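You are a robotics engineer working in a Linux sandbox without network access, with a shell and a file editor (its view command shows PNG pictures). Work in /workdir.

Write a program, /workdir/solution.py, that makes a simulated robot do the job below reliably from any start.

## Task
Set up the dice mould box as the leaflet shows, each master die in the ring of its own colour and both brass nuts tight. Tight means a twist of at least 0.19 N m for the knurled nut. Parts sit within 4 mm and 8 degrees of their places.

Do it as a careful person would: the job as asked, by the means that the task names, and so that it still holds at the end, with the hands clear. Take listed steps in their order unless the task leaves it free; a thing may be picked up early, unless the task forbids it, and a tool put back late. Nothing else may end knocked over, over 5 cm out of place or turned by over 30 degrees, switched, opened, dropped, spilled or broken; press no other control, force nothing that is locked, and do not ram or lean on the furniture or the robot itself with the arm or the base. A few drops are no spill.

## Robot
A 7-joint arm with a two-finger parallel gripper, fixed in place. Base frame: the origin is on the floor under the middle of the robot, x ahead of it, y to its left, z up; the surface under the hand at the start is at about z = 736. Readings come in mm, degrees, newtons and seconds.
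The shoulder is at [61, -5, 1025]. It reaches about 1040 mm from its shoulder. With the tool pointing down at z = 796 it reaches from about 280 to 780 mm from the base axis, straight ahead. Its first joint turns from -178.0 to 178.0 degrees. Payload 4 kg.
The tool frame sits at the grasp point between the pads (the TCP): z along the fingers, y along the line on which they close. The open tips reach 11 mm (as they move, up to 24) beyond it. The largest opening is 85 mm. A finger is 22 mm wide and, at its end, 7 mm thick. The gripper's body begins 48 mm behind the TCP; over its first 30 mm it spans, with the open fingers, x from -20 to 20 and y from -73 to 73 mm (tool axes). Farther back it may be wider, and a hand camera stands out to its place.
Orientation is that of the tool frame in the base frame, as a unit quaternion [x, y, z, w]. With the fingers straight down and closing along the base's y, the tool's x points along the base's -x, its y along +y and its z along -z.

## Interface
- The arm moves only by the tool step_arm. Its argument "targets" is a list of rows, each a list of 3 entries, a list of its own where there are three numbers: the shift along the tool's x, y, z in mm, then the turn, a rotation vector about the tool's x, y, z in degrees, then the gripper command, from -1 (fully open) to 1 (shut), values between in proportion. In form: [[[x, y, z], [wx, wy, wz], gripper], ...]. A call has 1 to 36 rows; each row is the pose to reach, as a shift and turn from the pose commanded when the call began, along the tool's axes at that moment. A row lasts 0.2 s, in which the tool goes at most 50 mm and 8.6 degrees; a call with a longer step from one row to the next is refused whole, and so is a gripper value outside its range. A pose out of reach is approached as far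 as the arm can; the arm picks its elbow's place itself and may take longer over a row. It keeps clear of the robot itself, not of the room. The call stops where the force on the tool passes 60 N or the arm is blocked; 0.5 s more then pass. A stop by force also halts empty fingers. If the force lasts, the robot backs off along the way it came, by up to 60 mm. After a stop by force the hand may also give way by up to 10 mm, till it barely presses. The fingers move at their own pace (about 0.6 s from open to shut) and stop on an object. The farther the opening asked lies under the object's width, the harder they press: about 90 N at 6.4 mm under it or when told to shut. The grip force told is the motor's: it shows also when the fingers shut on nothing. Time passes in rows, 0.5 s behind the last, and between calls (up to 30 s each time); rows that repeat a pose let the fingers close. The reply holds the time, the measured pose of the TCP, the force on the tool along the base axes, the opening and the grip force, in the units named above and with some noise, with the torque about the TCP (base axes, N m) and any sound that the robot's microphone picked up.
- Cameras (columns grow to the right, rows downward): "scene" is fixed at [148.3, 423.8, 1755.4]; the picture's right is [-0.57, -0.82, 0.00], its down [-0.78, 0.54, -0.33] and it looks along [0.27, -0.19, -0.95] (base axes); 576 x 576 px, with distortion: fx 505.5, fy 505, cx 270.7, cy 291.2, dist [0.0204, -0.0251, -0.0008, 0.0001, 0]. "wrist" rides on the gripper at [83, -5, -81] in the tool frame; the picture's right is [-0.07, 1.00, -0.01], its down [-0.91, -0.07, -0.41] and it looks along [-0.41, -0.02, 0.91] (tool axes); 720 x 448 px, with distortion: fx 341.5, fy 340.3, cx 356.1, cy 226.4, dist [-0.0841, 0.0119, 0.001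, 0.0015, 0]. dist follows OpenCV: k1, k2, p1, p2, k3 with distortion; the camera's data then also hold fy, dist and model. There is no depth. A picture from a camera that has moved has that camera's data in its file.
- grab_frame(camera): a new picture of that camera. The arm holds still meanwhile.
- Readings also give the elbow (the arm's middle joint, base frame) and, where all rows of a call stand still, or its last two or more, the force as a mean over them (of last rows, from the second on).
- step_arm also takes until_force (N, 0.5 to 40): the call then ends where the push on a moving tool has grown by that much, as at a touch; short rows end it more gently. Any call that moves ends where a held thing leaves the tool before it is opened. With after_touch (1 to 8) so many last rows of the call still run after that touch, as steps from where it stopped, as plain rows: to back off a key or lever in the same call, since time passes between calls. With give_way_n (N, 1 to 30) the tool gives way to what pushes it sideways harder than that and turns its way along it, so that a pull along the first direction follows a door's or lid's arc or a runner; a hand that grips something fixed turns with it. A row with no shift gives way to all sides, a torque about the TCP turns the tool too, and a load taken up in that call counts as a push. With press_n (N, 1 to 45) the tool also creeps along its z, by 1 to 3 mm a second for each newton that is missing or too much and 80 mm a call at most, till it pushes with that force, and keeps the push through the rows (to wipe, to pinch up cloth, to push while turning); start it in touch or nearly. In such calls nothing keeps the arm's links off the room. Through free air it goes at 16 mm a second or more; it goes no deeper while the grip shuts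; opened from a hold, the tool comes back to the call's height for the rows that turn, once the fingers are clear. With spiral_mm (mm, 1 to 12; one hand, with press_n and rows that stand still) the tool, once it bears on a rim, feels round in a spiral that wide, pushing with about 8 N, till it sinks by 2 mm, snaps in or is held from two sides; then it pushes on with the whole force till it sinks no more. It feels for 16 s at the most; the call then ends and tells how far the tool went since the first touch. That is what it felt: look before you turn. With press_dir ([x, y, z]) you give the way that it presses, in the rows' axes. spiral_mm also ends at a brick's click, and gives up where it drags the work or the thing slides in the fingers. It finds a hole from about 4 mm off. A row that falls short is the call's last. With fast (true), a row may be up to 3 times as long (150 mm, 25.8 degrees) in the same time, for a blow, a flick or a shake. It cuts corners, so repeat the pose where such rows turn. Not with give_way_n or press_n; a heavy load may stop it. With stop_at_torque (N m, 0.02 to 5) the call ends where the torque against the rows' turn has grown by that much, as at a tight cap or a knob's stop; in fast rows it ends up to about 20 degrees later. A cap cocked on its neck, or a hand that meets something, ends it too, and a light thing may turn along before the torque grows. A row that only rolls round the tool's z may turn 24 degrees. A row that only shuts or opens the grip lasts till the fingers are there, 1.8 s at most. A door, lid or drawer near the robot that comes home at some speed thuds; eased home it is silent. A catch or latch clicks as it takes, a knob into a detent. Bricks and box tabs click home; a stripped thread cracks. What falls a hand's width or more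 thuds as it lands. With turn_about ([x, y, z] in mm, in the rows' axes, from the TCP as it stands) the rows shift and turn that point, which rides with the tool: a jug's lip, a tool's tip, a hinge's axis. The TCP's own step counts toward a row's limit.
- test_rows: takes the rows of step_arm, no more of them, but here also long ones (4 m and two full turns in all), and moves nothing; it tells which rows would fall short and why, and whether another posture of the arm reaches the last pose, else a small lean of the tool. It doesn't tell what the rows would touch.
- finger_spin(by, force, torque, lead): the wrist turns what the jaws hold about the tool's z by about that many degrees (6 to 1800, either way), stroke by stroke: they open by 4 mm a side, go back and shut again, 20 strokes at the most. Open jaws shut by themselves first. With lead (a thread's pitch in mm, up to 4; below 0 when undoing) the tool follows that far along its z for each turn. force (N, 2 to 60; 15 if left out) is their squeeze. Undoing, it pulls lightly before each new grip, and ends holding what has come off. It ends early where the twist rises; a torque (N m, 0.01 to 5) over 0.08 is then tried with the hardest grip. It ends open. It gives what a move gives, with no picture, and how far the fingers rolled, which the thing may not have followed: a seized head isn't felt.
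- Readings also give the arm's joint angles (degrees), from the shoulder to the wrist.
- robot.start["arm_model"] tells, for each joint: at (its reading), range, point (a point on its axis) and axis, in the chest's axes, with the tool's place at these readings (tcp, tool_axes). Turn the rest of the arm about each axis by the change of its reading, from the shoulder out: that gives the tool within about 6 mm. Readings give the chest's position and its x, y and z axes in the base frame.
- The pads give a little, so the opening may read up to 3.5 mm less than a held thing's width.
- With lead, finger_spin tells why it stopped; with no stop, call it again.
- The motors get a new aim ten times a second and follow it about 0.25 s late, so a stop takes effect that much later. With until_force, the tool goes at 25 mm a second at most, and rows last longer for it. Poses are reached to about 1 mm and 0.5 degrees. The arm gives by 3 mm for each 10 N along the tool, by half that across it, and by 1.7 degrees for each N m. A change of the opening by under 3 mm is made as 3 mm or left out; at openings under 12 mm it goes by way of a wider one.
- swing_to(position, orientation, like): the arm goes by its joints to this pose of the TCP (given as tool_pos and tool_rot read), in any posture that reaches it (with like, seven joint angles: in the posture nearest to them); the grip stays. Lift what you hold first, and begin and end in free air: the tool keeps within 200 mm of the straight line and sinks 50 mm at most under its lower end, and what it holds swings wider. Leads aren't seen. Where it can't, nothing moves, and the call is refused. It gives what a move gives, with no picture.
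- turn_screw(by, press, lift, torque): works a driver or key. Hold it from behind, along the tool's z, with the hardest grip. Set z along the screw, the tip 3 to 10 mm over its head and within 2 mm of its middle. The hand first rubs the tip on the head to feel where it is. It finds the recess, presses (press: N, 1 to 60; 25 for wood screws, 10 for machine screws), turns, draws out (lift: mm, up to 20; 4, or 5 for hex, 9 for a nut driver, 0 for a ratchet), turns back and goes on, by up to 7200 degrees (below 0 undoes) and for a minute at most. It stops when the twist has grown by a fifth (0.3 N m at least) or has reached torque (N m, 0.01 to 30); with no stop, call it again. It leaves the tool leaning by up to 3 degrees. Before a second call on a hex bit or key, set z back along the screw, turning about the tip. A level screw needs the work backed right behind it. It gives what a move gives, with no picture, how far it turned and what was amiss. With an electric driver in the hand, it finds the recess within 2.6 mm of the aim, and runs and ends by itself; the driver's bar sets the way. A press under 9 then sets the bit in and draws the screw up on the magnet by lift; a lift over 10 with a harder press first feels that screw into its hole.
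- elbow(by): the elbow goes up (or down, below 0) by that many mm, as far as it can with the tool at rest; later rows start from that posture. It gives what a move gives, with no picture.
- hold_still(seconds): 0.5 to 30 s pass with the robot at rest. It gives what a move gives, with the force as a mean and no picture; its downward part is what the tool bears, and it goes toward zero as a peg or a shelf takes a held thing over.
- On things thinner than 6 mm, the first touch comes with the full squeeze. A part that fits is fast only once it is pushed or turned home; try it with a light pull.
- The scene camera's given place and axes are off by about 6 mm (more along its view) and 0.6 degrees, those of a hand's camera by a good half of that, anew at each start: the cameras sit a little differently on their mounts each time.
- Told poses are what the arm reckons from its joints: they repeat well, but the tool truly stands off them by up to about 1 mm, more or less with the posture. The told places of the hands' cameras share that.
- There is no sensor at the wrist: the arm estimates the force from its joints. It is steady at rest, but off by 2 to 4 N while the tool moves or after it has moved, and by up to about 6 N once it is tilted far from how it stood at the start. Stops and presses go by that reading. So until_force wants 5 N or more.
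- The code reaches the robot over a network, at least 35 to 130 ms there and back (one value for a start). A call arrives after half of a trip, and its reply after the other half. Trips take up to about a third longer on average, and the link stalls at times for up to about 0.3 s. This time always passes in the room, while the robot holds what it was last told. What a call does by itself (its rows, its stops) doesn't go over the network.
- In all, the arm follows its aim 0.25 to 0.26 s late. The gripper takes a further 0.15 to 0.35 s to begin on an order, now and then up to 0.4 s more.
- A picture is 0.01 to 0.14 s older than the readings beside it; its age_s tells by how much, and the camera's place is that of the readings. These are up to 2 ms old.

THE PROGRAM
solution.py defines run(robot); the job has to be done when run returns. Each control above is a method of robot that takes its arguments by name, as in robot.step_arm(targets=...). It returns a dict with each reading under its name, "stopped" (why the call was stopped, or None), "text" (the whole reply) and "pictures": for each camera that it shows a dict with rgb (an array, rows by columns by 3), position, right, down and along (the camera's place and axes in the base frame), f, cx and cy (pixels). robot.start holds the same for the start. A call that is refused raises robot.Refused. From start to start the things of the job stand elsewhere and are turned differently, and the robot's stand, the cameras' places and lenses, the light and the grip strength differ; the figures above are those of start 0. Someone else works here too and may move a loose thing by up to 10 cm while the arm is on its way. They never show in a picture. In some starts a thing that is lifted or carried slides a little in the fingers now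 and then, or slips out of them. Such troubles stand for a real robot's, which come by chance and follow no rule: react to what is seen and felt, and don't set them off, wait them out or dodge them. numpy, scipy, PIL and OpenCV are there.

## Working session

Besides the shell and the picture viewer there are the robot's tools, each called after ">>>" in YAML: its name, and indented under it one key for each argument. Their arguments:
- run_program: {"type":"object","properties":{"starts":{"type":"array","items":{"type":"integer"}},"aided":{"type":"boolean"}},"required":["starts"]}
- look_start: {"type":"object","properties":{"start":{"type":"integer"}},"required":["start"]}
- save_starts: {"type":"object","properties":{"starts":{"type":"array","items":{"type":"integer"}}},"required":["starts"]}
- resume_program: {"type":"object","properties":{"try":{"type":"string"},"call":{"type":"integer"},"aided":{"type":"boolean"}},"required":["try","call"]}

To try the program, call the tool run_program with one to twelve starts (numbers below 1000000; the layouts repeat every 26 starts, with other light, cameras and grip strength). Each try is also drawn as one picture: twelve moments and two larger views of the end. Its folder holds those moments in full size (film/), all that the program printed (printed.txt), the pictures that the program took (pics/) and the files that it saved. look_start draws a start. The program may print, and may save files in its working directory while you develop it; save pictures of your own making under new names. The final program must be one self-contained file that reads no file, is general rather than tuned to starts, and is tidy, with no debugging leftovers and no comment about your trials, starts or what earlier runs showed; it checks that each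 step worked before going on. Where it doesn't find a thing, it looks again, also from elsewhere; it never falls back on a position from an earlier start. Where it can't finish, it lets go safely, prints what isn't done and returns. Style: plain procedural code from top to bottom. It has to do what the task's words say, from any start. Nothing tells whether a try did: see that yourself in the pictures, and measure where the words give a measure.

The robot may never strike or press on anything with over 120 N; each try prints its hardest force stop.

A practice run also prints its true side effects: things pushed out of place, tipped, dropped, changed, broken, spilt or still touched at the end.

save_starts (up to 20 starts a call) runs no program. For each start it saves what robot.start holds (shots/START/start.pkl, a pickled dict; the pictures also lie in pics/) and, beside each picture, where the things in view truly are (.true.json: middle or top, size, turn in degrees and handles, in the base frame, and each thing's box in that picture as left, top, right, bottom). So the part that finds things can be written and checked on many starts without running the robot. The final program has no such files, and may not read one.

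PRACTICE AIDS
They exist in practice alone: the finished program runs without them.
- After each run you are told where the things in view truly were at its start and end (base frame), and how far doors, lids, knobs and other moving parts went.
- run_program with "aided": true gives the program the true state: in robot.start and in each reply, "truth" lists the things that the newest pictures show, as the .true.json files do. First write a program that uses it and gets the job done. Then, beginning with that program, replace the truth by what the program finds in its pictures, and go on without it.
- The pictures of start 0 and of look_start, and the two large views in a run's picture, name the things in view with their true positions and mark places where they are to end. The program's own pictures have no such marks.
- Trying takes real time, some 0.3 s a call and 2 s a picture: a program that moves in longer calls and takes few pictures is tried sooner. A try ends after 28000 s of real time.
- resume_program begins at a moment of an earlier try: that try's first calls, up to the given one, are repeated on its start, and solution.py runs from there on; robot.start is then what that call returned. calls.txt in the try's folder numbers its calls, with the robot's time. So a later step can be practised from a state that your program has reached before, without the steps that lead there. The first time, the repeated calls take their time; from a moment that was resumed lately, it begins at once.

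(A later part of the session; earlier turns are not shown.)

```bash
cd /workdir; cat src/d_find.py
```

```text
# ---------------------------------------------------------------- finding things

def look_round(robot, shift):
    """Pictures of the whole work area, along a near and a far arc."""
    views = []
    for side, reach, pitch in ((-36, 440, -8), (0, 440, -8), (36, 440, -8), (42, 720, 14), (14, 720, 14), (-14, 720, 14), (-42, 720, 14)):
        heading = bearing(kit["middle"]) + side + shift
        target = np.r_[(arm["shoulder"] + along(heading) * (reach + shift))[:2], kit["table"]]
        travel(robot, *viewpoint(target, 1.25 * arm["focal"], heading, pitch))
        views.append(snapshot(robot))
    return views


def look_at(robot, point, distance, side=0):
    """A picture of this point from as straight above as the arm allows."""
    for pitch in (0, 10, -10, 20, -20, 30, -30, 40):
        tool = viewpoint(point, distance * arm["focal"] / 350, bearing(point) + side, pitch)
        if posture(*tool) is not None:
            travel(robot, *tool)
            return snapshot(robot)
    raise Setback("it is out of the camera's reach")


def learn_light(views):
    """Balance the colours on the whitest things in view and note the mat's colour."""
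    colours = np.concatenate([view["rgb"][::3, ::3].reshape(-1, 3) for view in views])
    white = np.median(colours[colours.min(axis=1) >= np.quantile(colours.min(axis=1), 0.98)], axis=0)
    for values in [arm["balance"], colours] + [view["rgb"] for view in views]:
        values *= white.mean() / white
    hue, saturation, value = cv2.cvtColor(colours[None], cv2.COLOR_RGB2HSV)[0].T
    mat = (hue > 95) & (hue < 205) & (saturation > 0.12)
    kit.update(mat_hue=np.median(hue[mat]), mat_value=np.median(value[mat]), mat_rgb=np.median(colours[mat], axis=0),
               mat_tint=max(np.median(1 - colours[mat, 2] / colours[mat, 1]), 0.1))


def spot_parts(view, colours, ground, grain):
    """The round parts of these colours that stand out from the ground in a picture; lines under grain pixels are ignored."""
    eye, scale = camera_pose(view)[0], kit["scale"]
    clear = cv2.erode(view["open"], np.ones((5, 5), np.uint8), borderValue=0)
    parts = []
    for colour in colours:
        mask = (part_colour(view, colour) * view["open"] > 0.5).astype(np.uint8)
        mask = cv2.morphologyEx(mask, cv2.MORPH_OPEN, np.ones((grain, grain), np.uint8))
        mask = cv2.morphologyEx(mask, cv2.MORPH_CLOSE, np.ones((2 * grain - 1, 2 * grain - 1), np.uint8))
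        for contour in cv2.findContours(mask, cv2.RETR_EXTERNAL, cv2.CHAIN_APPROX_NONE)[0]:
            if len(contour) < 10 or not clear[contour[:, 0, 1], contour[:, 0, 0]].all():
                continue
            blob = cv2.fillConvexPoly(np.zeros_like(mask), cv2.convexHull(contour), 1)
            points = unproject(view, np.argwhere(blob)[:, ::-1], kit["table"] + HEIGHTS[colour] * scale * 0.45)
            middle = points.mean(axis=0)
            sight = (middle - eye) / np.linalg.norm(middle - eye)
            _, width, length = 4 * np.sqrt(abs(np.linalg.eigvalsh(np.cov(np.cross(points, sight).T)))) / scale
            kind = LOOKALIKES[int(width > 24.5)] if colour in LOOKALIKES else colour
            usual = WIDTHS[shape_of(kind)]
            border = cv2.dilate(blob, np.ones((13, 13), np.uint8)) > cv2.dilate(blob, np.ones((5, 5), np.uint8))
            apart = ground[border].mean()
            if 0.65 * usual < width < 1.35 * usual and length < usual + HEIGHTS[kind] and apart > 0.55 and \
                    200 < np.linalg.norm((middle - arm["shoulder"])[:2]) < 1000:
                parts.append(dict(kind=kind, pose=pose_from(np.r_[middle[:2], kit["table"]], np.eye(3)), examined=False,
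                                  fitness=apart - abs(width / usual - 1) - sight[2]))
    return parts


def middle_of(part):
    points = body(part["kind"], part["pose"])
    return (points.min(axis=0) + points.max(axis=0)) / 2


def distinct(parts, known):
    """The best sightings among these parts that are apart from each other and from the known ones."""
    kept = []
    for part in sorted(parts, key=lambda part: -part["fitness"]):
        if all(np.linalg.norm((part["pose"][:3] - middle_of(other))[:2]) > 18 for other in known + kept if other["kind"] != "frame"):
            kept.append(part)
    return kept


def note_parts(views):
    """Add the round parts that these pictures show on the mat and that are not known yet."""
    kit["loose"] += distinct([part for view in views for part in spot_parts(view, DICE + ("cone",), mat_colour(view), 3)], kit["loose"])


def spot_flat(view, kind):
    """The largest patch of a wall's or the frame's colour in a picture, as a list of at most one part."""
    mask = (flat_colour(view, kind) * cv2.erode(view["open"], np.ones((5, 5), np.uint8)) > 0.5).astype(np.uint8)
    _, labels, stats, _ = cv2.connectedComponentsWithStats(mask)
    areas = np.r_[40, stats[1:, cv2.CC_STAT_AREA]]
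    if areas.argmax() == 0:
        return []
    middle = unproject(view, np.argwhere(labels == areas.argmax())[:, ::-1], kit["table"] + 30).mean(axis=0)
    return [dict(kind=kind, pose=pose_from(middle, LEVEL), examined=False, fitness=areas.max())]


def strays(views, kind):
    """If a part is missing, the things that look like it, also on or beside the plate, the rack, the frame or other parts."""
    loose, fitted = ([part for part in kit[state] if part["kind"] in lookalikes(kind)] for state in ("loose", "fitted"))
    if len(loose + fitted) >= sum(COUNTS[shape_of(other)] for other in lookalikes(kind)):
        return []
    things = [placed(pose, box_corners((*-half, (kit["table"] - pose[2]) / pose[6]), (*half, 0))) for pose, half, _ in slabs()]
    things += [body(part["kind"], part["pose"]) for part in kit["loose"]]
    parts = []
    for view in (without_like(view, kind) for view in views):
        ground = np.maximum(mat_colour(view), 1 - 0.7 * masked(view, things)["open"])
        parts += spot_parts(view, [kind], ground, 6) if is_round(kind) else spot_flat(view, kind)
    return distinct(parts, loose)[:4]


def note_mat(views):
    """Note the places that are well inside the mat and within easy reach, and those that are off it."""
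    grid, mat = top_view(views, mat_colour, np.r_[kit["middle"][:2], kit["table"]], 600, 10)
    mat = cv2.morphologyEx((mat > 0).astype(np.uint8), cv2.MORPH_CLOSE, np.ones((7, 7), np.uint8))
    reach = np.linalg.norm((grid - arm["shoulder"])[..., :2], axis=2)
    kit["mat"] = grid[(cv2.erode(mat, np.ones((13, 13), np.uint8)) > 0) & (reach > 400) & (reach < 670)]
    kit["off_mat"] = grid[mat == 0]


def calibrate(views, rough):
    """Fit the plate and the camera's mount to pictures from several sides; None if they disagree."""
    marks = np.c_[SOCKETS, np.zeros(len(SOCKETS))]
    seen = [project(view, placed(search([view], ring_colour, ring_pattern, 85, rough[:3], 20, 1, rough[5] + np.arange(-2, 3),
                                        rough[6] + np.arange(-0.06, 0.07, 0.015))[0], marks)) for view in views]

    def misses(values):
        arm["mount_error"] = np.r_[values[5:], 0, 0, 0]
        points = placed(np.r_[values[:3], 0, 0, values[3:5]], marks)
        return np.concatenate([(project(view, points) - pixels).ravel() for view, pixels in zip(views, seen)] + [values[5:] / 3])

    values = least_squares(misses, np.r_[rough[[0, 1, 2, 5, 6]], 0, 0, 0], loss="soft_l1").x
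    right, down, sight = arm["camera_axes"].T
    pads = [dict(view, position=arm["camera"], right=right, down=down, along=sight, open=np.ones_like(view["open"]),
                 anchor=np.r_[np.zeros(6), 1]) for view in views]
    pose, share = fit(views + pads, lambda view: -view["rgb"][..., 1] if "anchor" in view else greyness(view),
                      lambda view, pose: pad_edges() if "anchor" in view else plate_edges(view, pose),
                      np.r_[values[:3], 0, 0, values[3:5]], [5, 5, 5, 0.1, 0.1, 2, 0.03], (6, 4, 2.5, 2), True)
    return pose if share > 0.7 else None


def find_plate(robot, views):
    """Locate the plate, and on it the camera's mount, the kit's scale and the table's height."""
    rough, _ = search(views, plate_colour, plate_pattern, 170, kit["middle"] + UP * PLATE_THICKNESS, 550, 3,
                      range(0, 180, 4), (0.94, 1.0))
    close = [look_at(robot, rough[:3], 290)]
    scales = np.arange(0.85, 1.12, 0.025)
    rough, _ = search(close, plate_colour, plate_pattern, 170, rough[:3], 120, 2.5, rough[5] + np.arange(-30, 31, 2), scales)
    rough, _ = search(close, ring_colour, ring_pattern, 85, rough[:3], 7, 1, rough[5] + np.r_[-3:4, 177:184], scales)
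    for side, pitch, distance in ((-140, -10, 190), (-80, -4, 210), (-30, -28, 200), (60, 6, 230), (130, -24, 210)):
        tool = viewpoint(rough[:3], distance * arm["focal"] / 330, bearing(rough) + side, pitch)
        if posture(*tool) is not None:
            travel(robot, raised(*tool, kit["table"] + CLEAR_HEIGHT - 20), tool[1])
            close.append(snapshot(robot))
    pose = calibrate(close, rough) if len(close) > 2 else None
    if pose is None:
        arm["mount_error"] = np.zeros(6)
        raise Setback("the plate was not found")
    kit.update(plate=pose, scale=pose[6], table=pose[2] - PLATE_THICKNESS * pose[6], rings=ring_colours(close, pose))
    kit["middle"][2] = kit["table"]
    arm["mount_doubt"] = 1.0


def ring_colours(views, pose):
    """The colour of the ring round each socket."""
    rings = np.array([placed(pose, circle_edges(socket, 13.4)[:, :3]) for socket in SOCKETS])
    colours = np.median(np.hstack([sample(view["rgb"], project(view, rings)) for view in views]), axis=1)
    hues = cv2.cvtColor(colours[None], cv2.COLOR_RGB2HSV)[0, :, :1]
    _, order = linear_sum_assignment(wrap(hues - [np.mean(HUES[colour][:2]) for colour in DICE]) ** 2)
    return [DICE[index] for index in order]


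def find_walls(robot, views):
    """Locate the rack by the tops of the walls in its slots."""
    scale = kit["scale"]
    rough, _ = search(views, rack_colour, rack_pattern, 170, kit["middle"] + UP * RACK_THICKNESS * scale, 550, 3, range(0, 180, 4), [scale])
    view = look_at(robot, rough[:3], 330)
    tops, _ = search([view], wall_colour, wall_top_pattern, 130, placed(rough, UP * (WALL_HEIGHT - SLOT_DEPTH)), 50, 1.5,
                     rough[5] + np.add.outer(range(0, 360, 90), np.arange(-9, 10, 1.5)).ravel(), [scale])
    tops, _ = search([view], wall_colour, wall_top_pattern, 130, tops[:3], 15, 0.7, tops[5] + np.arange(-1.5, 1.6, 0.3), [scale])
    tops, share = fit([view], coolness, wall_top_edges, tops, [3, 3, 0.3, 0, 0, 2, 0], (9, 6, 4, 2))
    say('# rack', tops, share)
    if share > 0.5:
        kit["rack"] = np.r_[placed(tops, UP * (SLOT_DEPTH - WALL_HEIGHT)), tops[3:]]
        kit["loose"] += [dict(kind=kind, pose=np.r_[placed(tops, [0, slot, -WALL_HEIGHT / 2]), tops[3:]], fitness=1, examined=True)
                         for kind, slot in SLOTS]


def find_frame(robot, views):
    scale = kit["scale"]
    pose, _ = search(views, frame_colour, frame_pattern, 170, kit["middle"] + UP * FRAME_THICKNESS * scale, 550, 3, range(0, 180, 4), [scale])
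    view = look_at(robot, pose[:3], 330)
    pose, _ = search([view], frame_colour, frame_pattern, 160, pose[:3], 130, 3, range(0, 180, 3), [scale])
    pose, _ = search([view], frame_colour, frame_pattern, 160, pose[:3], 8, 1, pose[5] + np.arange(-3, 4), [scale])
    pose, share = fit([view], warmth, frame_edges, pose, [3, 3, 0.3, 0, 0, 2, 0], (6, 3, 2))
    say('# frame', pose, share)
    if share > 0.5:
        kit["loose"].append(dict(kind="frame", pose=pose, fitness=1, examined=True))


def survey(robot):
    """Look over the whole table, from another side each time, for whatever is not known yet; returns the pictures."""
    views = look_round(robot, (0, 13, -13, 26, -26)[kit["surveys"] % 5])
    kit["surveys"] += 1
    if "plate" not in kit:
        learn_light(views)
        find_plate(robot, views)
        note_mat(views)
        note_parts(views)
        for part in kit["loose"]:
            part["examined"] = part["kind"] not in LOOKALIKES
    else:
        note_parts(views)
    if "rack" not in kit:
        find_walls(robot, views)
    if all(part["kind"] != "frame" for part in kit["loose"] + kit["fitted"]):
        find_frame(robot, views)
    return views


def without_parts(view, parts):
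    """The view without these parts and what the hand holds."""
    things = [(part["kind"], pose_of(part)) for part in parts]
    things += [(arm["held"]["part"]["kind"], held_pose())] if arm["held"] else []
    return masked(view, [placed(pose, piece) for kind, pose in things for piece in pieces(kind)])


def without_like(view, kind):
    """The view without the known parts that could be taken for one of this kind."""
    if kind in WALLS:
        return without_parts(view, [part for part in kit["loose"] + kit["fitted"] if part["kind"] in WALLS])
    return without_parts(view, [part for part in kit["fitted"] if part["kind"] in lookalikes(kind)])


def track_plate(view, guess):
    """Correct the plate's pose by a picture; False if it is not about where it was expected."""
    pose, share = fit([without_parts(view, kit["fitted"])], greyness, plate_edges, guess, [3, 3, 0.3, 0, 0, 1, 0], (7, 4, 2))
    say('# plate', (pose - guess)[[0, 1, 2, 5]], round(share, 2))
    if share > 0.5:
        kit["plate"][[0, 1, 5]] = pose[[0, 1, 5]]
    return share > 0.5


def find_plate_again(robot):
    """Find the plate after it has been moved, by the frame if that covers it."""
    covered = any(part["kind"] == "frame" for part in kit["fitted"])
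    colour, pattern, height = (frame_colour, frame_pattern, FRAME_HEIGHT) if covered else (plate_colour, plate_pattern, 0)
    pose = on_plate([0, 0, height, 0])
    for side in (0, 60, -60):
        view = look_at(robot, pose[:3], 400, side)
        views = [without_parts(view, [])]
        pose, _ = search(views, colour, pattern, 160, pose[:3], 140, 2.5, kit["plate"][5] + np.arange(-60, 61, 3), [kit["scale"]])
        pose, _ = search(views, colour, pattern, 160, pose[:3], 8, 1, pose[5] + np.arange(-3, 4), [kit["scale"]])
        if track_plate(view, np.r_[pose[:2], kit["plate"][2:5], pose[5:]]):
            return
    raise Setback("the plate was not found again")


def slabs():
    """The flat things on the table, as the pose of the top face, its half sizes and those of its window."""
    found = [(kit["plate"], PLATE, (0, 0))] + ([(kit["rack"], RACK, (0, 0))] if "rack" in kit else [])
    found += [(part["pose"], FRAME, WINDOW) for part in kit["loose"] if part["kind"] == "frame"]
    return found + [(on_plate(part["place"]), FRAME, WINDOW) for part in kit["fitted"] if part["kind"] == "frame"]


def floor_at(point):
    """The height of the flat surface under a point."""
    heights = [kit["table"]]
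    for pose, outer, inner in slabs():
        x, y, _ = (point[:3] - pose[:3]) @ axes_of(pose) / pose[6]
        heights += [pose[2]] if within(x, y, outer) > within(x, y, inner) else []
    return max(heights)


def bore_seen(view, pose):
    """Whether a nut in this pose shows its dark bore: 1 if so, -1 if not, 0 if it is seen from the side."""
    sight = camera_pose(view)[0] - pose[:3]
    facing = sight @ axes_of(pose)[:, 2] / np.linalg.norm(sight)
    rings = [placed(pose, circle_edges((0, 0), radius, HEIGHTS["nut"] * (facing > 0))[:, :3]) for radius in (1.5, 6)]
    bore, face = sample(hsv(view)[2], project(view, np.array(rings))).mean(axis=1)
    return abs(facing) * (1 - 2 * ramp(bore / (face + 1), 0.6, 0.9))


def match_silhouette(views, kind, poses, radius):
    """Of these poses, each slid by up to radius, the one whose silhouette agrees best, and that agreement."""
    cell, rim = 0.7, 70
    centre = body(kind, poses[0]).mean(axis=0)
    plans = [top_view([view], lambda view: part_colour(view, kind), centre, (int(radius / cell) + rim) * cell, cell) for view in views]
    best = (None, -1.0)
    for pose in poses:
        scores = 0
        for view, (grid, picture) in zip(views, plans):
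            eye = camera_pose(view)[0]
            inside = np.zeros((2 * rim + 1, 2 * rim + 1), np.float32)
            for piece, weight in zip(pieces(kind), (1.0, 0.4)):
                rays = placed(pose, piece) - eye
                shadow = eye + rays * (centre[2] - eye[2]) / rays[:, 2:] - centre
                cv2.fillConvexPoly(inside, cv2.convexHull((shadow[:, :2] / cell + rim).round().astype(np.int32)), weight)
            template = np.where(inside > 0, inside, -cv2.dilate(inside, np.ones((11, 11), np.uint8)))
            scores = scores + cv2.matchTemplate(picture, template / abs(template).sum() / len(views), cv2.TM_CCORR)
        _, score, _, (column, row) = cv2.minMaxLoc(scores)
        pose = np.r_[pose[:3] + grid[row + rim, column + rim] - centre, pose[3:]]
        score += 0.1 * np.mean([bore_seen(view, pose) for view in views]) if kind == "nut" else 0
        if score > best[1]:
            best = pose, score
    return best


def contrast(view, kind, pose, backdrop):
    """A picture in which this part is light and the backdrop dark, whether they are lit or shaded."""
    if kind == "cone":
        return -view["rgb"][..., 1]
    if kind == "nut" and upright(pose):
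        return view["rgb"][..., 0] - 0.7 * view["rgb"][..., 2]
    tints = (view["rgb"] + 3) / (view["rgb"] + 3).sum(axis=2, keepdims=True)
    inner = placed(pose, pieces(kind)[0] * [0.6, 0.6, 1])
    weights = np.median(sample(tints, project(view, inner)[None])[0], axis=0) - backdrop / backdrop.sum()
    return tints @ (100 * weights / (weights @ weights + 1e-4)).astype(np.float32)


def locate(views, kind, guess, radius):
    """The exact pose of a round part that lies within radius of a guess; None if it does not."""
    rough, agreement = match_silhouette(views, kind, [guess], radius)
    backdrop = kit["mat_rgb"] if floor_at(rough) == kit["table"] else np.ones(3)
    leeway = 8 if abs(axes_of(rough)[2, 2]) < 0.95 else 0
    pose, share = max((fit(views, lambda view: contrast(view, kind, rough, backdrop), lambda view, pose: round_edges(view, pose, kind),
                           first, [2, 2, 0.3 + leeway / 8, 0, leeway, leeway, 0], (6, 3, 2))
                       for first in (rough, guess) if np.linalg.norm(first - rough) < 8), key=lambda result: result[1])
    say('# locate', kind, pose[:6], 'moved', (pose - guess)[:2], 'fit', (pose - rough)[:2], 'agree %.2f share %.2f' % (agreement, share))
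    return pose if agreement > (0.35 if share > 0.5 else 0.5) else None


def resting_poses(kind, middle):
    """The poses in which a round part may have come to rest about this point."""
    floors = {floor_at(middle + offset) for offset in block((-20, -20, 0), (20, 20, 0), (10, 10, 1))}
    pitches = [0, 50, 90, 180] if kind == "nut" else [0, 90]
    if floors != {kit["table"]}:
        pitches += [30, 70, 110, 135, 160]
    if kit["plate"][2] in floors:
        floors.add(kit["plate"][2] - SEAT_DEPTHS["die"] * kit["scale"])
    poses = []
    for pitch in pitches:
        for yaw in range(0, 360, 15) if pitch % 180 else [0]:
            attitude = [0, pitch, yaw, kit["scale"]]
            points = body(kind, np.r_[0, 0, 0, attitude])
            low, high = points.min(axis=0), points.max(axis=0)
            poses += [np.r_[(middle - (low + high) / 2)[:2], floor - low[2], attitude] for floor in floors]
    return poses


def settled(kind, pose):
    """The pose set squarely on the surface beneath it, if it is nearly so."""
    axes = axes_of(pose)
    nearest = abs(axes[2]).argmax()
    slant = np.degrees(np.cross(axes[:, nearest] * np.sign(axes[2, nearest]), UP))
    square = pose_from(pose[:3], turn(slant) @ axes)
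    gap = body(kind, square)[:, 2].min() - floor_at(pose)
    square[2] -= gap
    return square if np.linalg.norm(slant) < 2 and abs(gap) < 3.5 else pose


def match_face(views, pattern, middle, heights, slopes, cell):
    """The pose near middle, at one of these heights above the table and of these slopes, at which a pattern agrees best."""
    def best(centre, radius, slopes, yaws):
        return max((search(views, lambda view: view["share"], pattern, 145, np.r_[centre[:2], kit["table"] + height * kit["scale"]],
                           radius, cell, yaws, [kit["scale"]], slope) for height in heights for slope in slopes), key=lambda match: match[1])
    pose, _ = best(middle, 90, [LEVEL], np.arange(0, 180, 1.5 * cell))
    return best(pose, 30, slopes, pose[5] + cell * np.arange(-4, 5))


def match_flat(views, kind, middle):
    """The pose of a wall or of the frame near middle, however it stands, lies or leans; None if it is not there."""
    slopes = [LEVEL] + [turn(along(side) * angle) for angle in (14, 30, 50) for side in range(0, 360, 45 if angle < 20 else 30)]
    views = [dict(view, share=flat_colour(view, kind)) for view in views]
    if kind == "frame":
        rough, agreement = match_face(views, frame_pattern, middle, range(8, 96, 12), slopes, 4)
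        pose, share = fit(views, warmth, frame_edges, rough, [8, 8, 8, 8, 8, 4, 0], (16, 12, 8, 5, 3, 2))
    else:
        matches = []
        for attitude, lifts, leans, cell in ((LEVEL, range(0, 25, 4), [LEVEL], 2), (turn([0, 90, 0]), [0], [LEVEL], 2),
                                             (turn([90, 0, 0]), range(0, 73, 12), slopes, 4)):
            half = abs(attitude @ WALLS[kind])
            face, agreement = match_face(views, face_pattern(half[:2]), middle, 2 * half[2] + np.array(lifts), leans, cell)
            matches.append((pose_from(placed(face, -UP * half[2]), axes_of(face) @ attitude), agreement))
        say('# faces', np.array([match[1] for match in matches]))
        rough, agreement = max(matches, key=lambda match: match[1])
        leeway = 0 if abs(axes_of(rough)[2, 1]) < 0.1 else 8
        pose, share = fit(views, coolness, lambda view, pose: wall_edges(kind, rough), rough, [8, 8, 8, leeway, 8, 4, 0], (12, 8, 5, 3, 2))
    say('# flat', kind, pose[:6], 'agree %.2f share %.2f' % (agreement, share))
    return settled(kind, pose) if agreement > 0.35 and share > 0.4 else None


def forget(part):
    kit["loose"] = [other for other in kit["loose"] if other is not part]


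def match_round(views, kinds, middle):
    """Which of these kinds of round part lies near middle, and its pose; None for the pose if none does."""
    matches = {kind: match_silhouette(views, kind, resting_poses(kind, middle), 22) for kind in kinds}
    say('# examine', {kind: round(match[1], 2) for kind, match in matches.items()})
    kind = max(kinds, key=lambda kind: matches[kind][1])
    return kind, locate(views, kind, matches[kind][0], 2)


def examine(robot, part):
    """Find out from several sides what a part is and how it stands or lies; forget it if it is not there."""
    forget(part)
    kind, middle = part["kind"], middle_of(part)
    set_jaws(robot, 85)
    views = []
    for side, pitch in ((-50, 25), (0, 0), (50, 25), (25, 35), (-25, 35), (0, 15), (0, -25), (-110, 20), (110, 20), (70, 0)):
        position, axes = viewpoint(middle, 260 if is_round(kind) else 330, bearing(middle) + side, pitch)
        position = raised(position, axes, clear_level() - 10)
        if len(views) < 3 and posture(position, axes) is not None:
            travel(robot, position, axes)
            views.append(without_like(snapshot(robot), kind))
    if views:
        kind, pose = match_round(views, lookalikes(kind), middle) if is_round(kind) else (kind, match_flat(views, kind, middle))
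        if pose is not None:
            part.update(kind=kind, pose=pose, examined=True)
            kit["loose"].append(part)
```

```bash
cd /workdir; tail -22 src/b_motion.py; cat src/e_plan.py src/f_handle.py
```

```text
def clear_level():
    """The height at which the empty hand passes over everything, also over a wall that has been stood on end."""
    return max(kit["table"] + CLEAR_HEIGHT, kit["tallest"] + 50)


def travel(robot, position, axes):
    """Go up clear of everything on the table, across, and down to the pose. A hand that changes its tilt sags on the way."""
    start, old_axes = arm["aim"]
    level = clear_level()
    if arm["held"]:
        cloud = (body(arm["held"]["part"]["kind"], held_pose()) - start) @ old_axes
        level = kit["table"] + CLEAR_HEIGHT - 30 - min((cloud @ old_axes[2]).min(), (cloud @ axes[2]).min(), -30)
    level += min(70 * np.linalg.norm(axes[:, 2] - old_axes[:, 2]), 50)
    above = raised(position, axes, level)
    arrived = start[2] > level - 5 or glide(robot, raised(start, old_axes, level))
    arrived = arrived and swing(robot, above, axes)
    care = dict(until_force=20) if arm["held"] or position[2] < kit["table"] + CLEAR_HEIGHT - 21 else {}
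    if not (arrived and (np.allclose(above, position) or glide(robot, position, axes, **care))):
        kit["off_mat"] = np.vstack([kit["off_mat"], position])
        raise Setback("the arm did not get there")


# ---------------------------------------------------------------- choosing a grip

def obstacles(but=None):
    """Points on everything that stands on the table, but one part."""
    clouds = [placed(kit["plate"], block((*-PLATE, 0), (*PLATE, 0)))]
    clouds += [placed(kit["plate"], block((x - 2.5, -2.5, 0), (x + 2.5, 2.5, STUD_HEIGHT), (5, 5, 5))) for x, _ in STUDS]
    clouds += [placed(kit["rack"], block((*-RACK, 0), (*RACK, 0)))] if "rack" in kit else []
    clouds += [body(part["kind"], pose_of(part)) for part in kit["loose"] + kit["fitted"] if part is not but]
    return np.vstack(clouds)


def gap_between(boxes, points):
    return np.linalg.norm(np.maximum(np.maximum(boxes[:, 0] - points[:, None], points[:, None] - boxes[:, 1]), 0), axis=2).min(initial=np.inf)


def awkwardness(position, axes, opening, points):
    """How near the open hand comes to the table or these points, and how far its wrist is turned; infinite if it won't do."""
    if posture(position, axes) is None:
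        return np.inf
    boxes = hand_boxes(opening)
    bottoms = position[2] + (boxes * axes[2]).min(axis=1).sum(axis=1)
    near = points[points[:, 2] > bottoms.min() - 0.5] - position
    gap = min(gap_between(boxes, near[np.linalg.norm(near, axis=1) < 220] @ axes), bottoms[4:].min() - kit["table"])
    return np.inf if gap < 1 else max(8 - gap, 0) ** 2 / 2 + abs(wrap(heading_of(axes) - bearing(position))) / 60


def pad_place(line, axes, width, limits):
    """The place between the finger tips at which the pads cover most of a line, and that cover (0 to 1).

    Each limit is a direction and the least height along it that the pads have to keep.
    """
    offsets = block((-12, 0, -12), (12, 0, 12), (1, 1, 0.5))
    tips = line.mean(axis=0) + offsets @ axes.T
    local = (np.linspace(*line, 15) - line.mean(axis=0)) @ axes - offsets[:, None]
    cover = np.clip(np.minimum(11 - abs(local[..., 0]), -local[..., 2]), 0, 3).mean(axis=1) / 3 - 0.003 * abs(offsets[:, 0])
    for normal, least in limits:
        cover[tips @ normal - abs(normal @ axes) @ [11, width / 2 + 8, 0] < least] = 0
    return tips[cover.argmax()], cover.max()


def way(closing, upward, line, width, cost=0.0, righting=1.0):
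    """A way to take a part: the jaws close in one direction on a line in it, and then tilt till another direction points up."""
    ahead = np.cross(UP, closing) / np.linalg.norm(closing[:2])
    axes = np.c_[ahead, closing, np.cross(ahead, closing)]
    return dict(axes=axes, lean=righting * azimuth(-(upward @ axes)[::-2]), line=line, width=width * kit["scale"], cost=cost)


def crosswise(part, righting=1.0):
    """The ways to take a round part by its sides and to right it."""
    shape, pose = shape_of(part["kind"]), part["pose"]
    axis, line = axes_of(pose)[:, 2], placed(pose, HANDLES[shape][0])
    if abs(axis[2]) > 0.95:
        return [way(along(heading - 90), UP if axis[2] > 0 else -along(heading), line, WIDTHS[shape], 0, righting)
                for heading in bearing(pose) + np.arange(-150, 151, 15)]
    return [way(along(heading - 90), axis, line + shift * along(heading), WIDTHS[shape], abs(shift) / 2, righting)
            for heading in azimuth(axis) + np.array([0, 180]) for shift in (0, -3, 3, -6, 6)]


def lengthwise(part):
    """The ways to take a round part that lies on its side by its two ends."""
    axis, height = axes_of(part["pose"])[:, 2], HEIGHTS[part["kind"]]
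    return [way(along(heading - 90), UP, placed(part["pose"], [0 * UP, height * UP]) + shift * along(heading), height, abs(shift) / 2)
            for heading in azimuth(axis) + np.array([90, -90]) for shift in (0, -3, 3, -6, 6) if abs(axis[2]) < 0.4]


def by_faces(part):
    """The ways to take a wall by its faces, or the frame by a lug, and to right it."""
    kind, pose = part["kind"], part["pose"]
    _, across, upward = axes_of(pose).T
    flips = (1,) if kind == "frame" or upright(pose) else (1, -1)
    return [way(side * across, flip * upward, placed(pose, np.multiply(handle, [1, 1, flip])), WIDTHS[kind], abs(handle[0][0]) / 10)
            for side, flip, handle in product((1, -1), flips, HANDLES[kind]) if abs(across[2]) < 0.8]


def by_edges(part, axis):
    """The ways to take a wall by its long edges and to turn one of its axes upward."""
    pose, (length, thickness, height) = part["pose"], WALLS[part["kind"]]
    axes = axes_of(pose).T
    return [way(side * axes[2], flip * axes[axis], placed(pose, [(x, -thickness, 0), (x, thickness, 0)]), 2 * height, abs(x) / 6)
            for side, flip, x in product((1, -1), (1, -1), np.linspace(-1, 1, 7) * (length - 12)) if abs(axes[2, 2]) < 0.8]


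def grips(part, ways, tilts, pad_height, points):
    """The grips on a part that keep the hand clear of it and of these points, best first."""
    pose, cloud = part["pose"], body(part["kind"], part["pose"])
    floor = max(cloud[:, 2].min(), floor_at(middle_of(part))) + (1.6 if is_round(part["kind"]) else 0.4)
    found = []
    for choice, tilt in product(ways, tilts):
        last_tilt, width = tilt - choice["lean"], choice["width"]
        if not -40 < last_tilt < 72:
            continue
        axes = choice["axes"] @ turn([0, tilt, 0])
        upward = axes @ hand(0, last_tilt)[2]
        underside = (cloud @ upward).min()
        tips, cover = pad_place(choice["line"], axes, width, [(UP, floor), (upward, underside + pad_height)])
        position = tips - tip_reach(width) * axes[:, 2]
        cost = choice["cost"] + abs(tilt) / 8 + 1 / max(cover, 1e-3)
        if cost > 60 or gap_between(hand_boxes(width)[6:], (cloud - position) @ axes) < 4:
            continue
        extra, opening = min((max(awkwardness(position - back * axes[:, 2], axes, width + slack, points) for back in (0, 50)) + penalty,
                              width + slack) for slack, penalty in ((11, 0), (6, 12)))
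        if cost + extra < 60:
            found.append(dict(cost=cost + extra, position=position, axes=axes, width=width, opening=opening, last_tilt=last_tilt,
                              hold=axes.T @ axes_of(pose), rise=pose[:3] @ upward - underside))
    return sorted(found, key=lambda grip: grip["cost"])


def plan(part, ways, tilts, pad_height, goals):
    """The best way to take a part and to bring it to one of the goals; None if there is none.

    A goal is the point that the part is to rest on and the heading of the hand there.
    """
    points = obstacles(part)
    best = dict(cost=np.inf)
    for grip in grips(part, ways, tilts, pad_height, points)[:24]:
        origin = (part["pose"][:3] - grip["position"]) @ grip["axes"]
        for point, heading in goals if grip["cost"] + 2 < best["cost"] else []:
            axes = hand(heading, grip["last_tilt"])
            cost = grip["cost"] + awkwardness(point + UP * grip["rise"] - axes @ origin, axes, grip["width"] + 7, points)
            if cost < best["cost"] - 0.01:
                best = dict(grip, cost=cost, point=point, heading=heading)
    say('# plan', part["kind"], *[np.round(v, 1) for k, v in best.items() if k in ('cost', 'opening', 'last_tilt', 'point', 'heading')], ht(best['axes']) if 'axes' in best else '')
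    return best if "point" in best else None


def free_spots(part):
    """Clear patches of the mat near a part."""
    size = np.linalg.norm(body(part["kind"], part["pose"]) - middle_of(part), axis=1).max()
    room = cKDTree(np.vstack([obstacles(part), kit["off_mat"]])[:, :2]).query(kit["mat"][:, :2])[0]
    merit = np.minimum(room, max(size + 60, 130)) - 0.08 * np.linalg.norm(kit["mat"] - part["pose"][:3], axis=1)
    merit -= abs(np.linalg.norm((kit["mat"] - arm["shoulder"])[:, :2], axis=1) - 490) * size / 400
    spots = []
    for _ in range(4):
        spots.append(kit["mat"][merit.argmax()])
        merit[np.linalg.norm(kit["mat"] - spots[-1], axis=1) < 50] = -np.inf
    return spots


def moves_for(part):
    """The moves that bring a part nearer to standing upright, as penalty, ways to take it and sides on which to set it down.

    A part that lies may first have to be laid across the arm. A wall that lies flat is then stood on end, to be taken by its faces.
    """
    any_side, across = (0, -30, 30, -65, 65, -95, 95, -120, 120, -150, 150), (-90, 90)
    if is_round(part["kind"]):
        moves = [(0, crosswise(part), any_side), (6, crosswise(part, 0.88), any_side), (14, crosswise(part, 0), across),
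                 (20, lengthwise(part), (0,))]
    else:
        moves = [(0, by_faces(part), any_side[3:])]
    if part["kind"] in WALLS:
        moves += [(10, by_edges(part, 0), any_side)] if part["pose"][2] < kit["table"] + 4 else []
        moves += [(40, by_edges(part, 1), across)]
    return moves[:1] if upright(part["pose"]) else moves


def plan_rearranging(part):
    """The best of a part's moves to a free spot, or None."""
    spots = free_spots(part)
    pad_height = PAD_HEIGHTS["frame"] * kit["scale"] if part["kind"] == "frame" else 2.0 * is_round(part["kind"])
    best, least = None, np.inf
    for penalty, ways, sides in moves_for(part):
        goals = [(spot, bearing(spot) + side) for spot in spots for side in sides]
        grip = penalty + 3 < least and plan(part, ways, range(-35, 71, 5), pad_height, goals)
        if grip and grip["cost"] + penalty < least:
            best, least = grip, grip["cost"] + penalty
    return best


def plan_dragging(part):
    """Where the shut fingers can bear on top of a part, and the shift that takes it farthest into the open."""
    cloud, middle, points = body(part["kind"], part["pose"]), middle_of(part), obstacles(part)
    above = cloud[np.argsort(np.linalg.norm((cloud - middle)[:, :2], axis=1))[:len(cloud) // (2 if is_round(part["kind"]) else 40)]]
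    position = np.r_[above[:, :2].mean(axis=0), above[:, 2].max() + tip_reach(0)]
    others = cKDTree(np.vstack([points[points[:, 2] > cloud[:, 2].min() + 1, :2], arm["shoulder"][:2]]))
    best, least = None, np.inf
    for shift in (DRAG * along(heading) for heading in range(0, 360, 20)):
        room = np.array([others.query((cloud + shift * share)[:, :2])[0] for share in (0.3, 0.6, 1)])
        crowding = 200 * np.exp(-room / 6).mean() ** 0.5 + np.linalg.norm(kit["mat"] - middle - shift, axis=1).min() / 10
        for axes in (hand(bearing(middle) + side) for side in range(-90, 90, 30)) if crowding < least else []:
            cost = crowding + max(awkwardness(position + shift * share, axes, 0, points) for share in (0, 1))
            if cost < least:
                best, least = (position, axes, shift), cost
    if not best:
        raise Setback("there is no room for the fingers")
    return best


# ---------------------------------------------------------------- taking and fitting parts

def pick_out(robot, kind, views):
    """A loose part of this kind whose pose is known, or None."""
    known = sorted((part for part in kit["loose"] if part["kind"] in lookalikes(kind)), key=lambda part: (part["kind"] != kind, -part["fitness"]))
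    for part in strays(views, kind) + known:
        if not part["examined"]:
            examine(robot, part)
        if part["examined"] and part["kind"] == kind:
            return part
    return None


def choose(robot, kind):
    """Find a loose part of this kind, looking first where something went amiss and then over the whole table."""
    views = []
    while kit["doubtful"]:
        set_jaws(robot, 85)
        views.append(look_at(robot, np.r_[kit["doubtful"].pop()[:2], kit["table"]], 380))
    note_parts(views)
    part = pick_out(robot, kind, views) or pick_out(robot, kind, survey(robot))
    if not part:
        raise Setback("it was not found")
    return part


def pose_seen(view, part):
    """The pose of a part by the last picture before it is taken; None if it has gone."""
    kind, guess = part["kind"], part["pose"]
    if is_round(kind):
        return locate([view], kind, guess, 18)
    if kind == "frame":
        pose, share = fit([view], warmth, frame_edges, guess, [3, 3, 0.3, 0, 0, 2, 0], (7, 4, 2))
        say('# frame', pose - guess, share)
        return pose if share > 0.6 else None
    pose, share = fit([view], coolness, lambda view, pose: wall_edges(kind, guess), guess, [1, 1, 0, 0, 0, 0.5, 0])
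    say('# wall', pose - guess, share)
    return pose if share > 0.5 and upright(guess) else guess


def take(robot, part, grip):
    """Look at the part from close by, grip it and lift it."""
    position, axes = grip["position"], grip["axes"]
    set_jaws(robot, grip["opening"])
    travel(robot, position - 50 * axes[:, 2], axes)
    pose = pose_seen(snapshot(robot), part)
    if pose is None:
        forget(part)
        kit["doubtful"].append(part["pose"][:3])
        raise Setback("it is not where it was seen")
    swivel = turn([0, 0, pose[5] - part["pose"][5]])
    position, axes = pose[:3] + swivel @ (position - part["pose"][:3]), swivel @ axes
    position[2], part["pose"] = grip["position"][2], pose
    if np.linalg.norm(position - grip["position"]) > 3 and awkwardness(position, axes, grip["opening"], obstacles(part)) > grip["cost"] + 10:
        raise Setback("it has to be taken from another side")
    glide(robot, position - 36 * axes[:, 2], axes)
    glide(robot, position, pace=5, until_force=9)
    if np.linalg.norm(arm["aim"][0] - position) < 2:
        width = set_jaws(robot, grip["width"] - 6)
        if -3.6 < width - grip["width"] < (8 if is_round(part["kind"]) and not upright(pose) else 3) and arm["reading"]["grip_force"] > 15:
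            reached, reached_axes = tool_pose()
            origin = (pose[:3] - reached) @ reached_axes
            origin[1] = (pose[:3] - position) @ axes[:, 1]
            arm["held"] = dict(part=part, width=width, axes=axes.T @ axes_of(pose), origin=origin)
    forget(part)
    if not arm["held"]:
        kit["doubtful"].append(pose[:3])
        raise Setback("the fingers did not get hold of it")
    lift(robot, 20, pace=7)


def tool_for(point, heading, grip):
    """The tool pose that brings the held part to rest on a point."""
    axes = hand(heading, grip["last_tilt"]) @ grip["hold"] @ arm["held"]["axes"].T
    return point + UP * grip["rise"] - axes @ arm["held"]["origin"], axes


def release(robot, direction):
    """Open the fingers and draw them away."""
    width, arm["held"] = arm["held"]["width"], None
    set_jaws(robot, width + 8)
    glide(robot, arm["aim"][0] + 55 * direction, pace=20)


def set_down(robot, position, axes):
    """Lower the held part till it rests on the mat, at about this tool pose, and leave it there."""
    travel(robot, position + UP * 20, axes)
    lower(robot, position[2] - 4, force=5, pace=2)
    part, pose = arm["held"]["part"], held_pose()
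    release(robot, -axes[:, 2])
    kit["tallest"] = body(part["kind"], pose)[:, 2].max()
    kit["loose"].append(dict(part, pose=pose, fitness=9, examined=False))


def drag(robot, part):
    """Draw a part that the fingers cannot get round into the open, bearing on it with their shut tips."""
    position, axes, shift = plan_dragging(part)
    say('# NOTE drag', shift)
    set_jaws(robot, 0)
    travel(robot, position + UP * 20, axes)
    forget(part)
    kit["doubtful"].append(position + shift / 2)
    lower(robot, position[2] - 8, force=5, pace=2)
    glide(robot, arm["aim"][0] + shift, pace=2, press_n=6)
    lift(robot, 40)


def rearrange(robot, part):
    grip = plan_rearranging(part)
    if grip:
        take(robot, part, grip)
        set_down(robot, *tool_for(grip["point"], grip["heading"], grip))
    else:
        drag(robot, part)


def check_hold(view):
    """See how the frame hangs in the fingers; a die, which the jaws centre, shows how far the camera sits to the side."""
    kind, guess = arm["held"]["part"]["kind"], held_pose()
    position, axes = tool_pose()
    if kind == "frame":
        pose, share = max((fit([view], warmth, frame_edges, guess, [3, 3, 4, 3, 4, 1, 0], reaches)
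                           for reaches in ((5, 3, 2), (16, 12, 8, 5, 3, 2))), key=lambda result: result[1])
        say('# hold', pose - guess, share)
        if share < 0.5:
            raise Setback("it has slid in the fingers")
        arm["held"].update(origin=(pose[:3] - position) @ axes, axes=axes.T @ axes_of(pose))
    elif kind in DICE:
        pose, share = fit([view], lambda view: contrast(view, kind, guess, np.ones(3)),
                          lambda view, pose: round_edges(view, pose, kind), guess, [3, 3, 0, 0, 0, 0, 0], (8, 4, 2))
        aside = (pose - guess)[:3] @ axes[:, 1]
        say('# hold', (pose - guess)[:3] @ axes, round(share, 2))
        if share > 0.7 and abs(aside) < 2:
            arm["mount_error"][0] -= aside / (1.2 + len(kit["fitted"]))


def lead_in(robot, home, depth, entry):
    """Lower the held part toward the tool position at which it is home, till it is in its seat by more than entry.

    Where it meets the rim, it is lifted and tried a little to the side, along a widening spiral.
    """
    rim, deepest, best, index = home[2] + depth, np.inf, 0, 0
    for trial in range(1, 40):
        height = lower(robot, rim + 3, force=7, pace=4)
        if height < rim + 5:
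            height = lower(robot, home[2] - 4, force=7, pace=1.2)
        say('# short', round(height - home[2], 1), trial, (tool_pose()[0] - home) @ tool_pose()[1])
        if height < rim - entry:
            return
        rim = max(rim, height) if height < home[2] + depth + 8 else rim
        deepest, best = (height, index) if height < deepest or index == best else (deepest, best)
        index = best if deepest < rim - entry else trial
        lift(robot, max(rim - height, 0) + 4, pace=4)
        glide(robot, np.r_[home[:2], arm["aim"][0][2]] + 0.5 * np.sqrt(index) * along(137.5 * index))
    raise Setback("it did not go into its seat")


def in_place(robot, view, part):
    """Whether a fitted round part stands in its place, by this picture or by one more; if not, it counts as lost."""
    pose = on_plate(part["place"])
    say('# stands %.2f' % match_silhouette([view], part["kind"], [pose], 3)[1])
    if match_silhouette([view], part["kind"], [pose], 3)[1] > 0.35 or \
            match_silhouette([look_at(robot, pose[:3], 260, 50)], part["kind"], [pose], 3)[1] > 0.35:
        return True
    kit["fitted"] = [other for other in kit["fitted"] if other is not part]
    kit["doubtful"].append(pose[:3])
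    return False


def press_wall(robot, kind, place):
    """Press a wall home with the shut finger tips and check by touch how high it stands."""
    pose = on_plate(place)
    top = placed(pose, UP * WALL_HEIGHT / 2) + UP * tip_reach(0)
    set_jaws(robot, 0)
    glide(robot, top + UP * 30, hand(heading_of(arm["aim"][1])))
    lower(robot, top[2] + 9, force=7, pace=5)
    proud = lower(robot, top[2] - 8, force=12, pace=1.5) - top[2]
    say('# NOTE proud', round(proud, 1))
    lift(robot, 40)
    if proud > 2:
        kit["loose"].append(dict(kind=kind, pose=np.r_[pose[:3] + UP * proud, pose[3:]], fitness=9, examined=True))
    if not -3 < proud <= 2:
        kit["doubtful"].append(pose[:3])
        raise Setback("it does not stand in its groove")


def line_up(robot, seat, side, grip, hover):
    """Bring the held part above its seat and aim it by a picture; returns the tool position at which it is home."""
    for _ in range(3):
        home, axes = tool_for(on_plate(seat)[:3], kit["plate"][5] + side, grip)
        travel(robot, home + UP * 85, axes)
        lower(robot, home[2] + hover, force=9, pace=5)
        view = snapshot(robot)
        check_hold(view)
        if track_plate(view, kit["plate"]):
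            home, axes = tool_for(on_plate(seat)[:3], kit["plate"][5] + side, grip)
            glide(robot, np.r_[home[:2], arm["aim"][0][2]], axes)
            return home
        find_plate_again(robot)
    raise Setback("the plate could not be made out")


def is_fitted(place):
    return any(part["place"] == place for part in kit["fitted"])


def fit_part(robot, kind, place):
    """One attempt to bring a part of this kind to its place, [x, y, z, yaw]; False if it was only made ready for that."""
    if is_fitted(place):
        return True
    part, shape, scale = choose(robot, kind), shape_of(kind), kit["scale"]
    seat = np.add(place, [0, 0, np.vstack(pieces(kind))[:, 2].min(), 0])
    ways, sides, tilts = (crosswise(part), range(0, 360, 15), [0]) if is_round(kind) else (by_faces(part), (0, 180), range(0, 46, 5))
    if kind == "nut":
        sides = azimuth(place) + np.array([0, -45, 45])
    goals = [(on_plate(seat)[:3] + UP * SHORTFALL, on_plate(seat)[5] + side) for side in sides]
    grip = upright(part["pose"]) and plan(part, ways, tilts, PAD_HEIGHTS[shape] * scale, goals)
    if not grip:
        rearrange(robot, part)
        return False
    take(robot, part, grip)
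    depth = SEAT_DEPTHS[shape] * scale
    home = line_up(robot, seat, grip["heading"] - kit["plate"][5], grip, 16 + (WALL_HEIGHT * scale if kind == "short wall" else depth))
    lead_in(robot, home, depth, 3.0 if kind in WALLS else depth - SHORTFALL * scale)
    release(robot, UP)
    if kind in WALLS:
        press_wall(robot, kind, place)
    kit["fitted"].append(dict(kind=kind, place=place))
    view = snapshot(robot)
    track_plate(view, kit["plate"])
    if is_round(kind) and not in_place(robot, view, kit["fitted"][-1]):
        raise Setback("it does not stand in its place")
    return True


def review(robot):
    """Look whether all dice and cones still stand in their places, unless nothing has gone amiss since the last look."""
    if kit["reviewed"]:
        return
    set_jaws(robot, 85)
    view = look_at(robot, kit["plate"][:3], 260)
    if not track_plate(view, kit["plate"]):
        find_plate_again(robot)
    for part in kit["fitted"]:
        if is_round(part["kind"]):
            in_place(robot, view, part)
    kit["reviewed"] = True


def let_go(robot):
    """Free the hand after a setback: a held part is put down on a clear patch of the mat."""
    if not arm["held"]:
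        set_jaws(robot, max(arm["opening"], arm["reading"]["gripper_width"] + 4))
    lift(robot, 20, pace=7)
    if arm["held"]:
        part, (position, axes) = arm["held"]["part"], tool_pose()
        spot, pose = free_spots(part)[0], held_pose()
        swivel = turn([0, 0, bearing(spot) - heading_of(axes)])
        rise = pose[2] - body(part["kind"], pose)[:, 2].min()
        set_down(robot, spot + UP * rise + swivel @ (position - pose[:3]), swivel @ axes)


def persist(robot, name, action, *arguments):
    """Repeat an action till it tells of success, freeing the hand after each setback; False if it never does."""
    if not (action is fit_part and is_fitted(arguments[1]) or action is review): say('## ', name, arm['reading']['clock'])  #DBG
    for _ in range(ATTEMPTS):
        try:
            if arm["held"]:
                let_go(robot)
            if action(robot, *arguments) is not False:
                return True
        except (Setback, robot.Refused) as setback:
            print(f"{name}: {setback}")
            say('# SETBACK', name, setback)
            kit["reviewed"] = False
            with suppress(Setback, robot.Refused):
                let_go(robot)
    return False
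```

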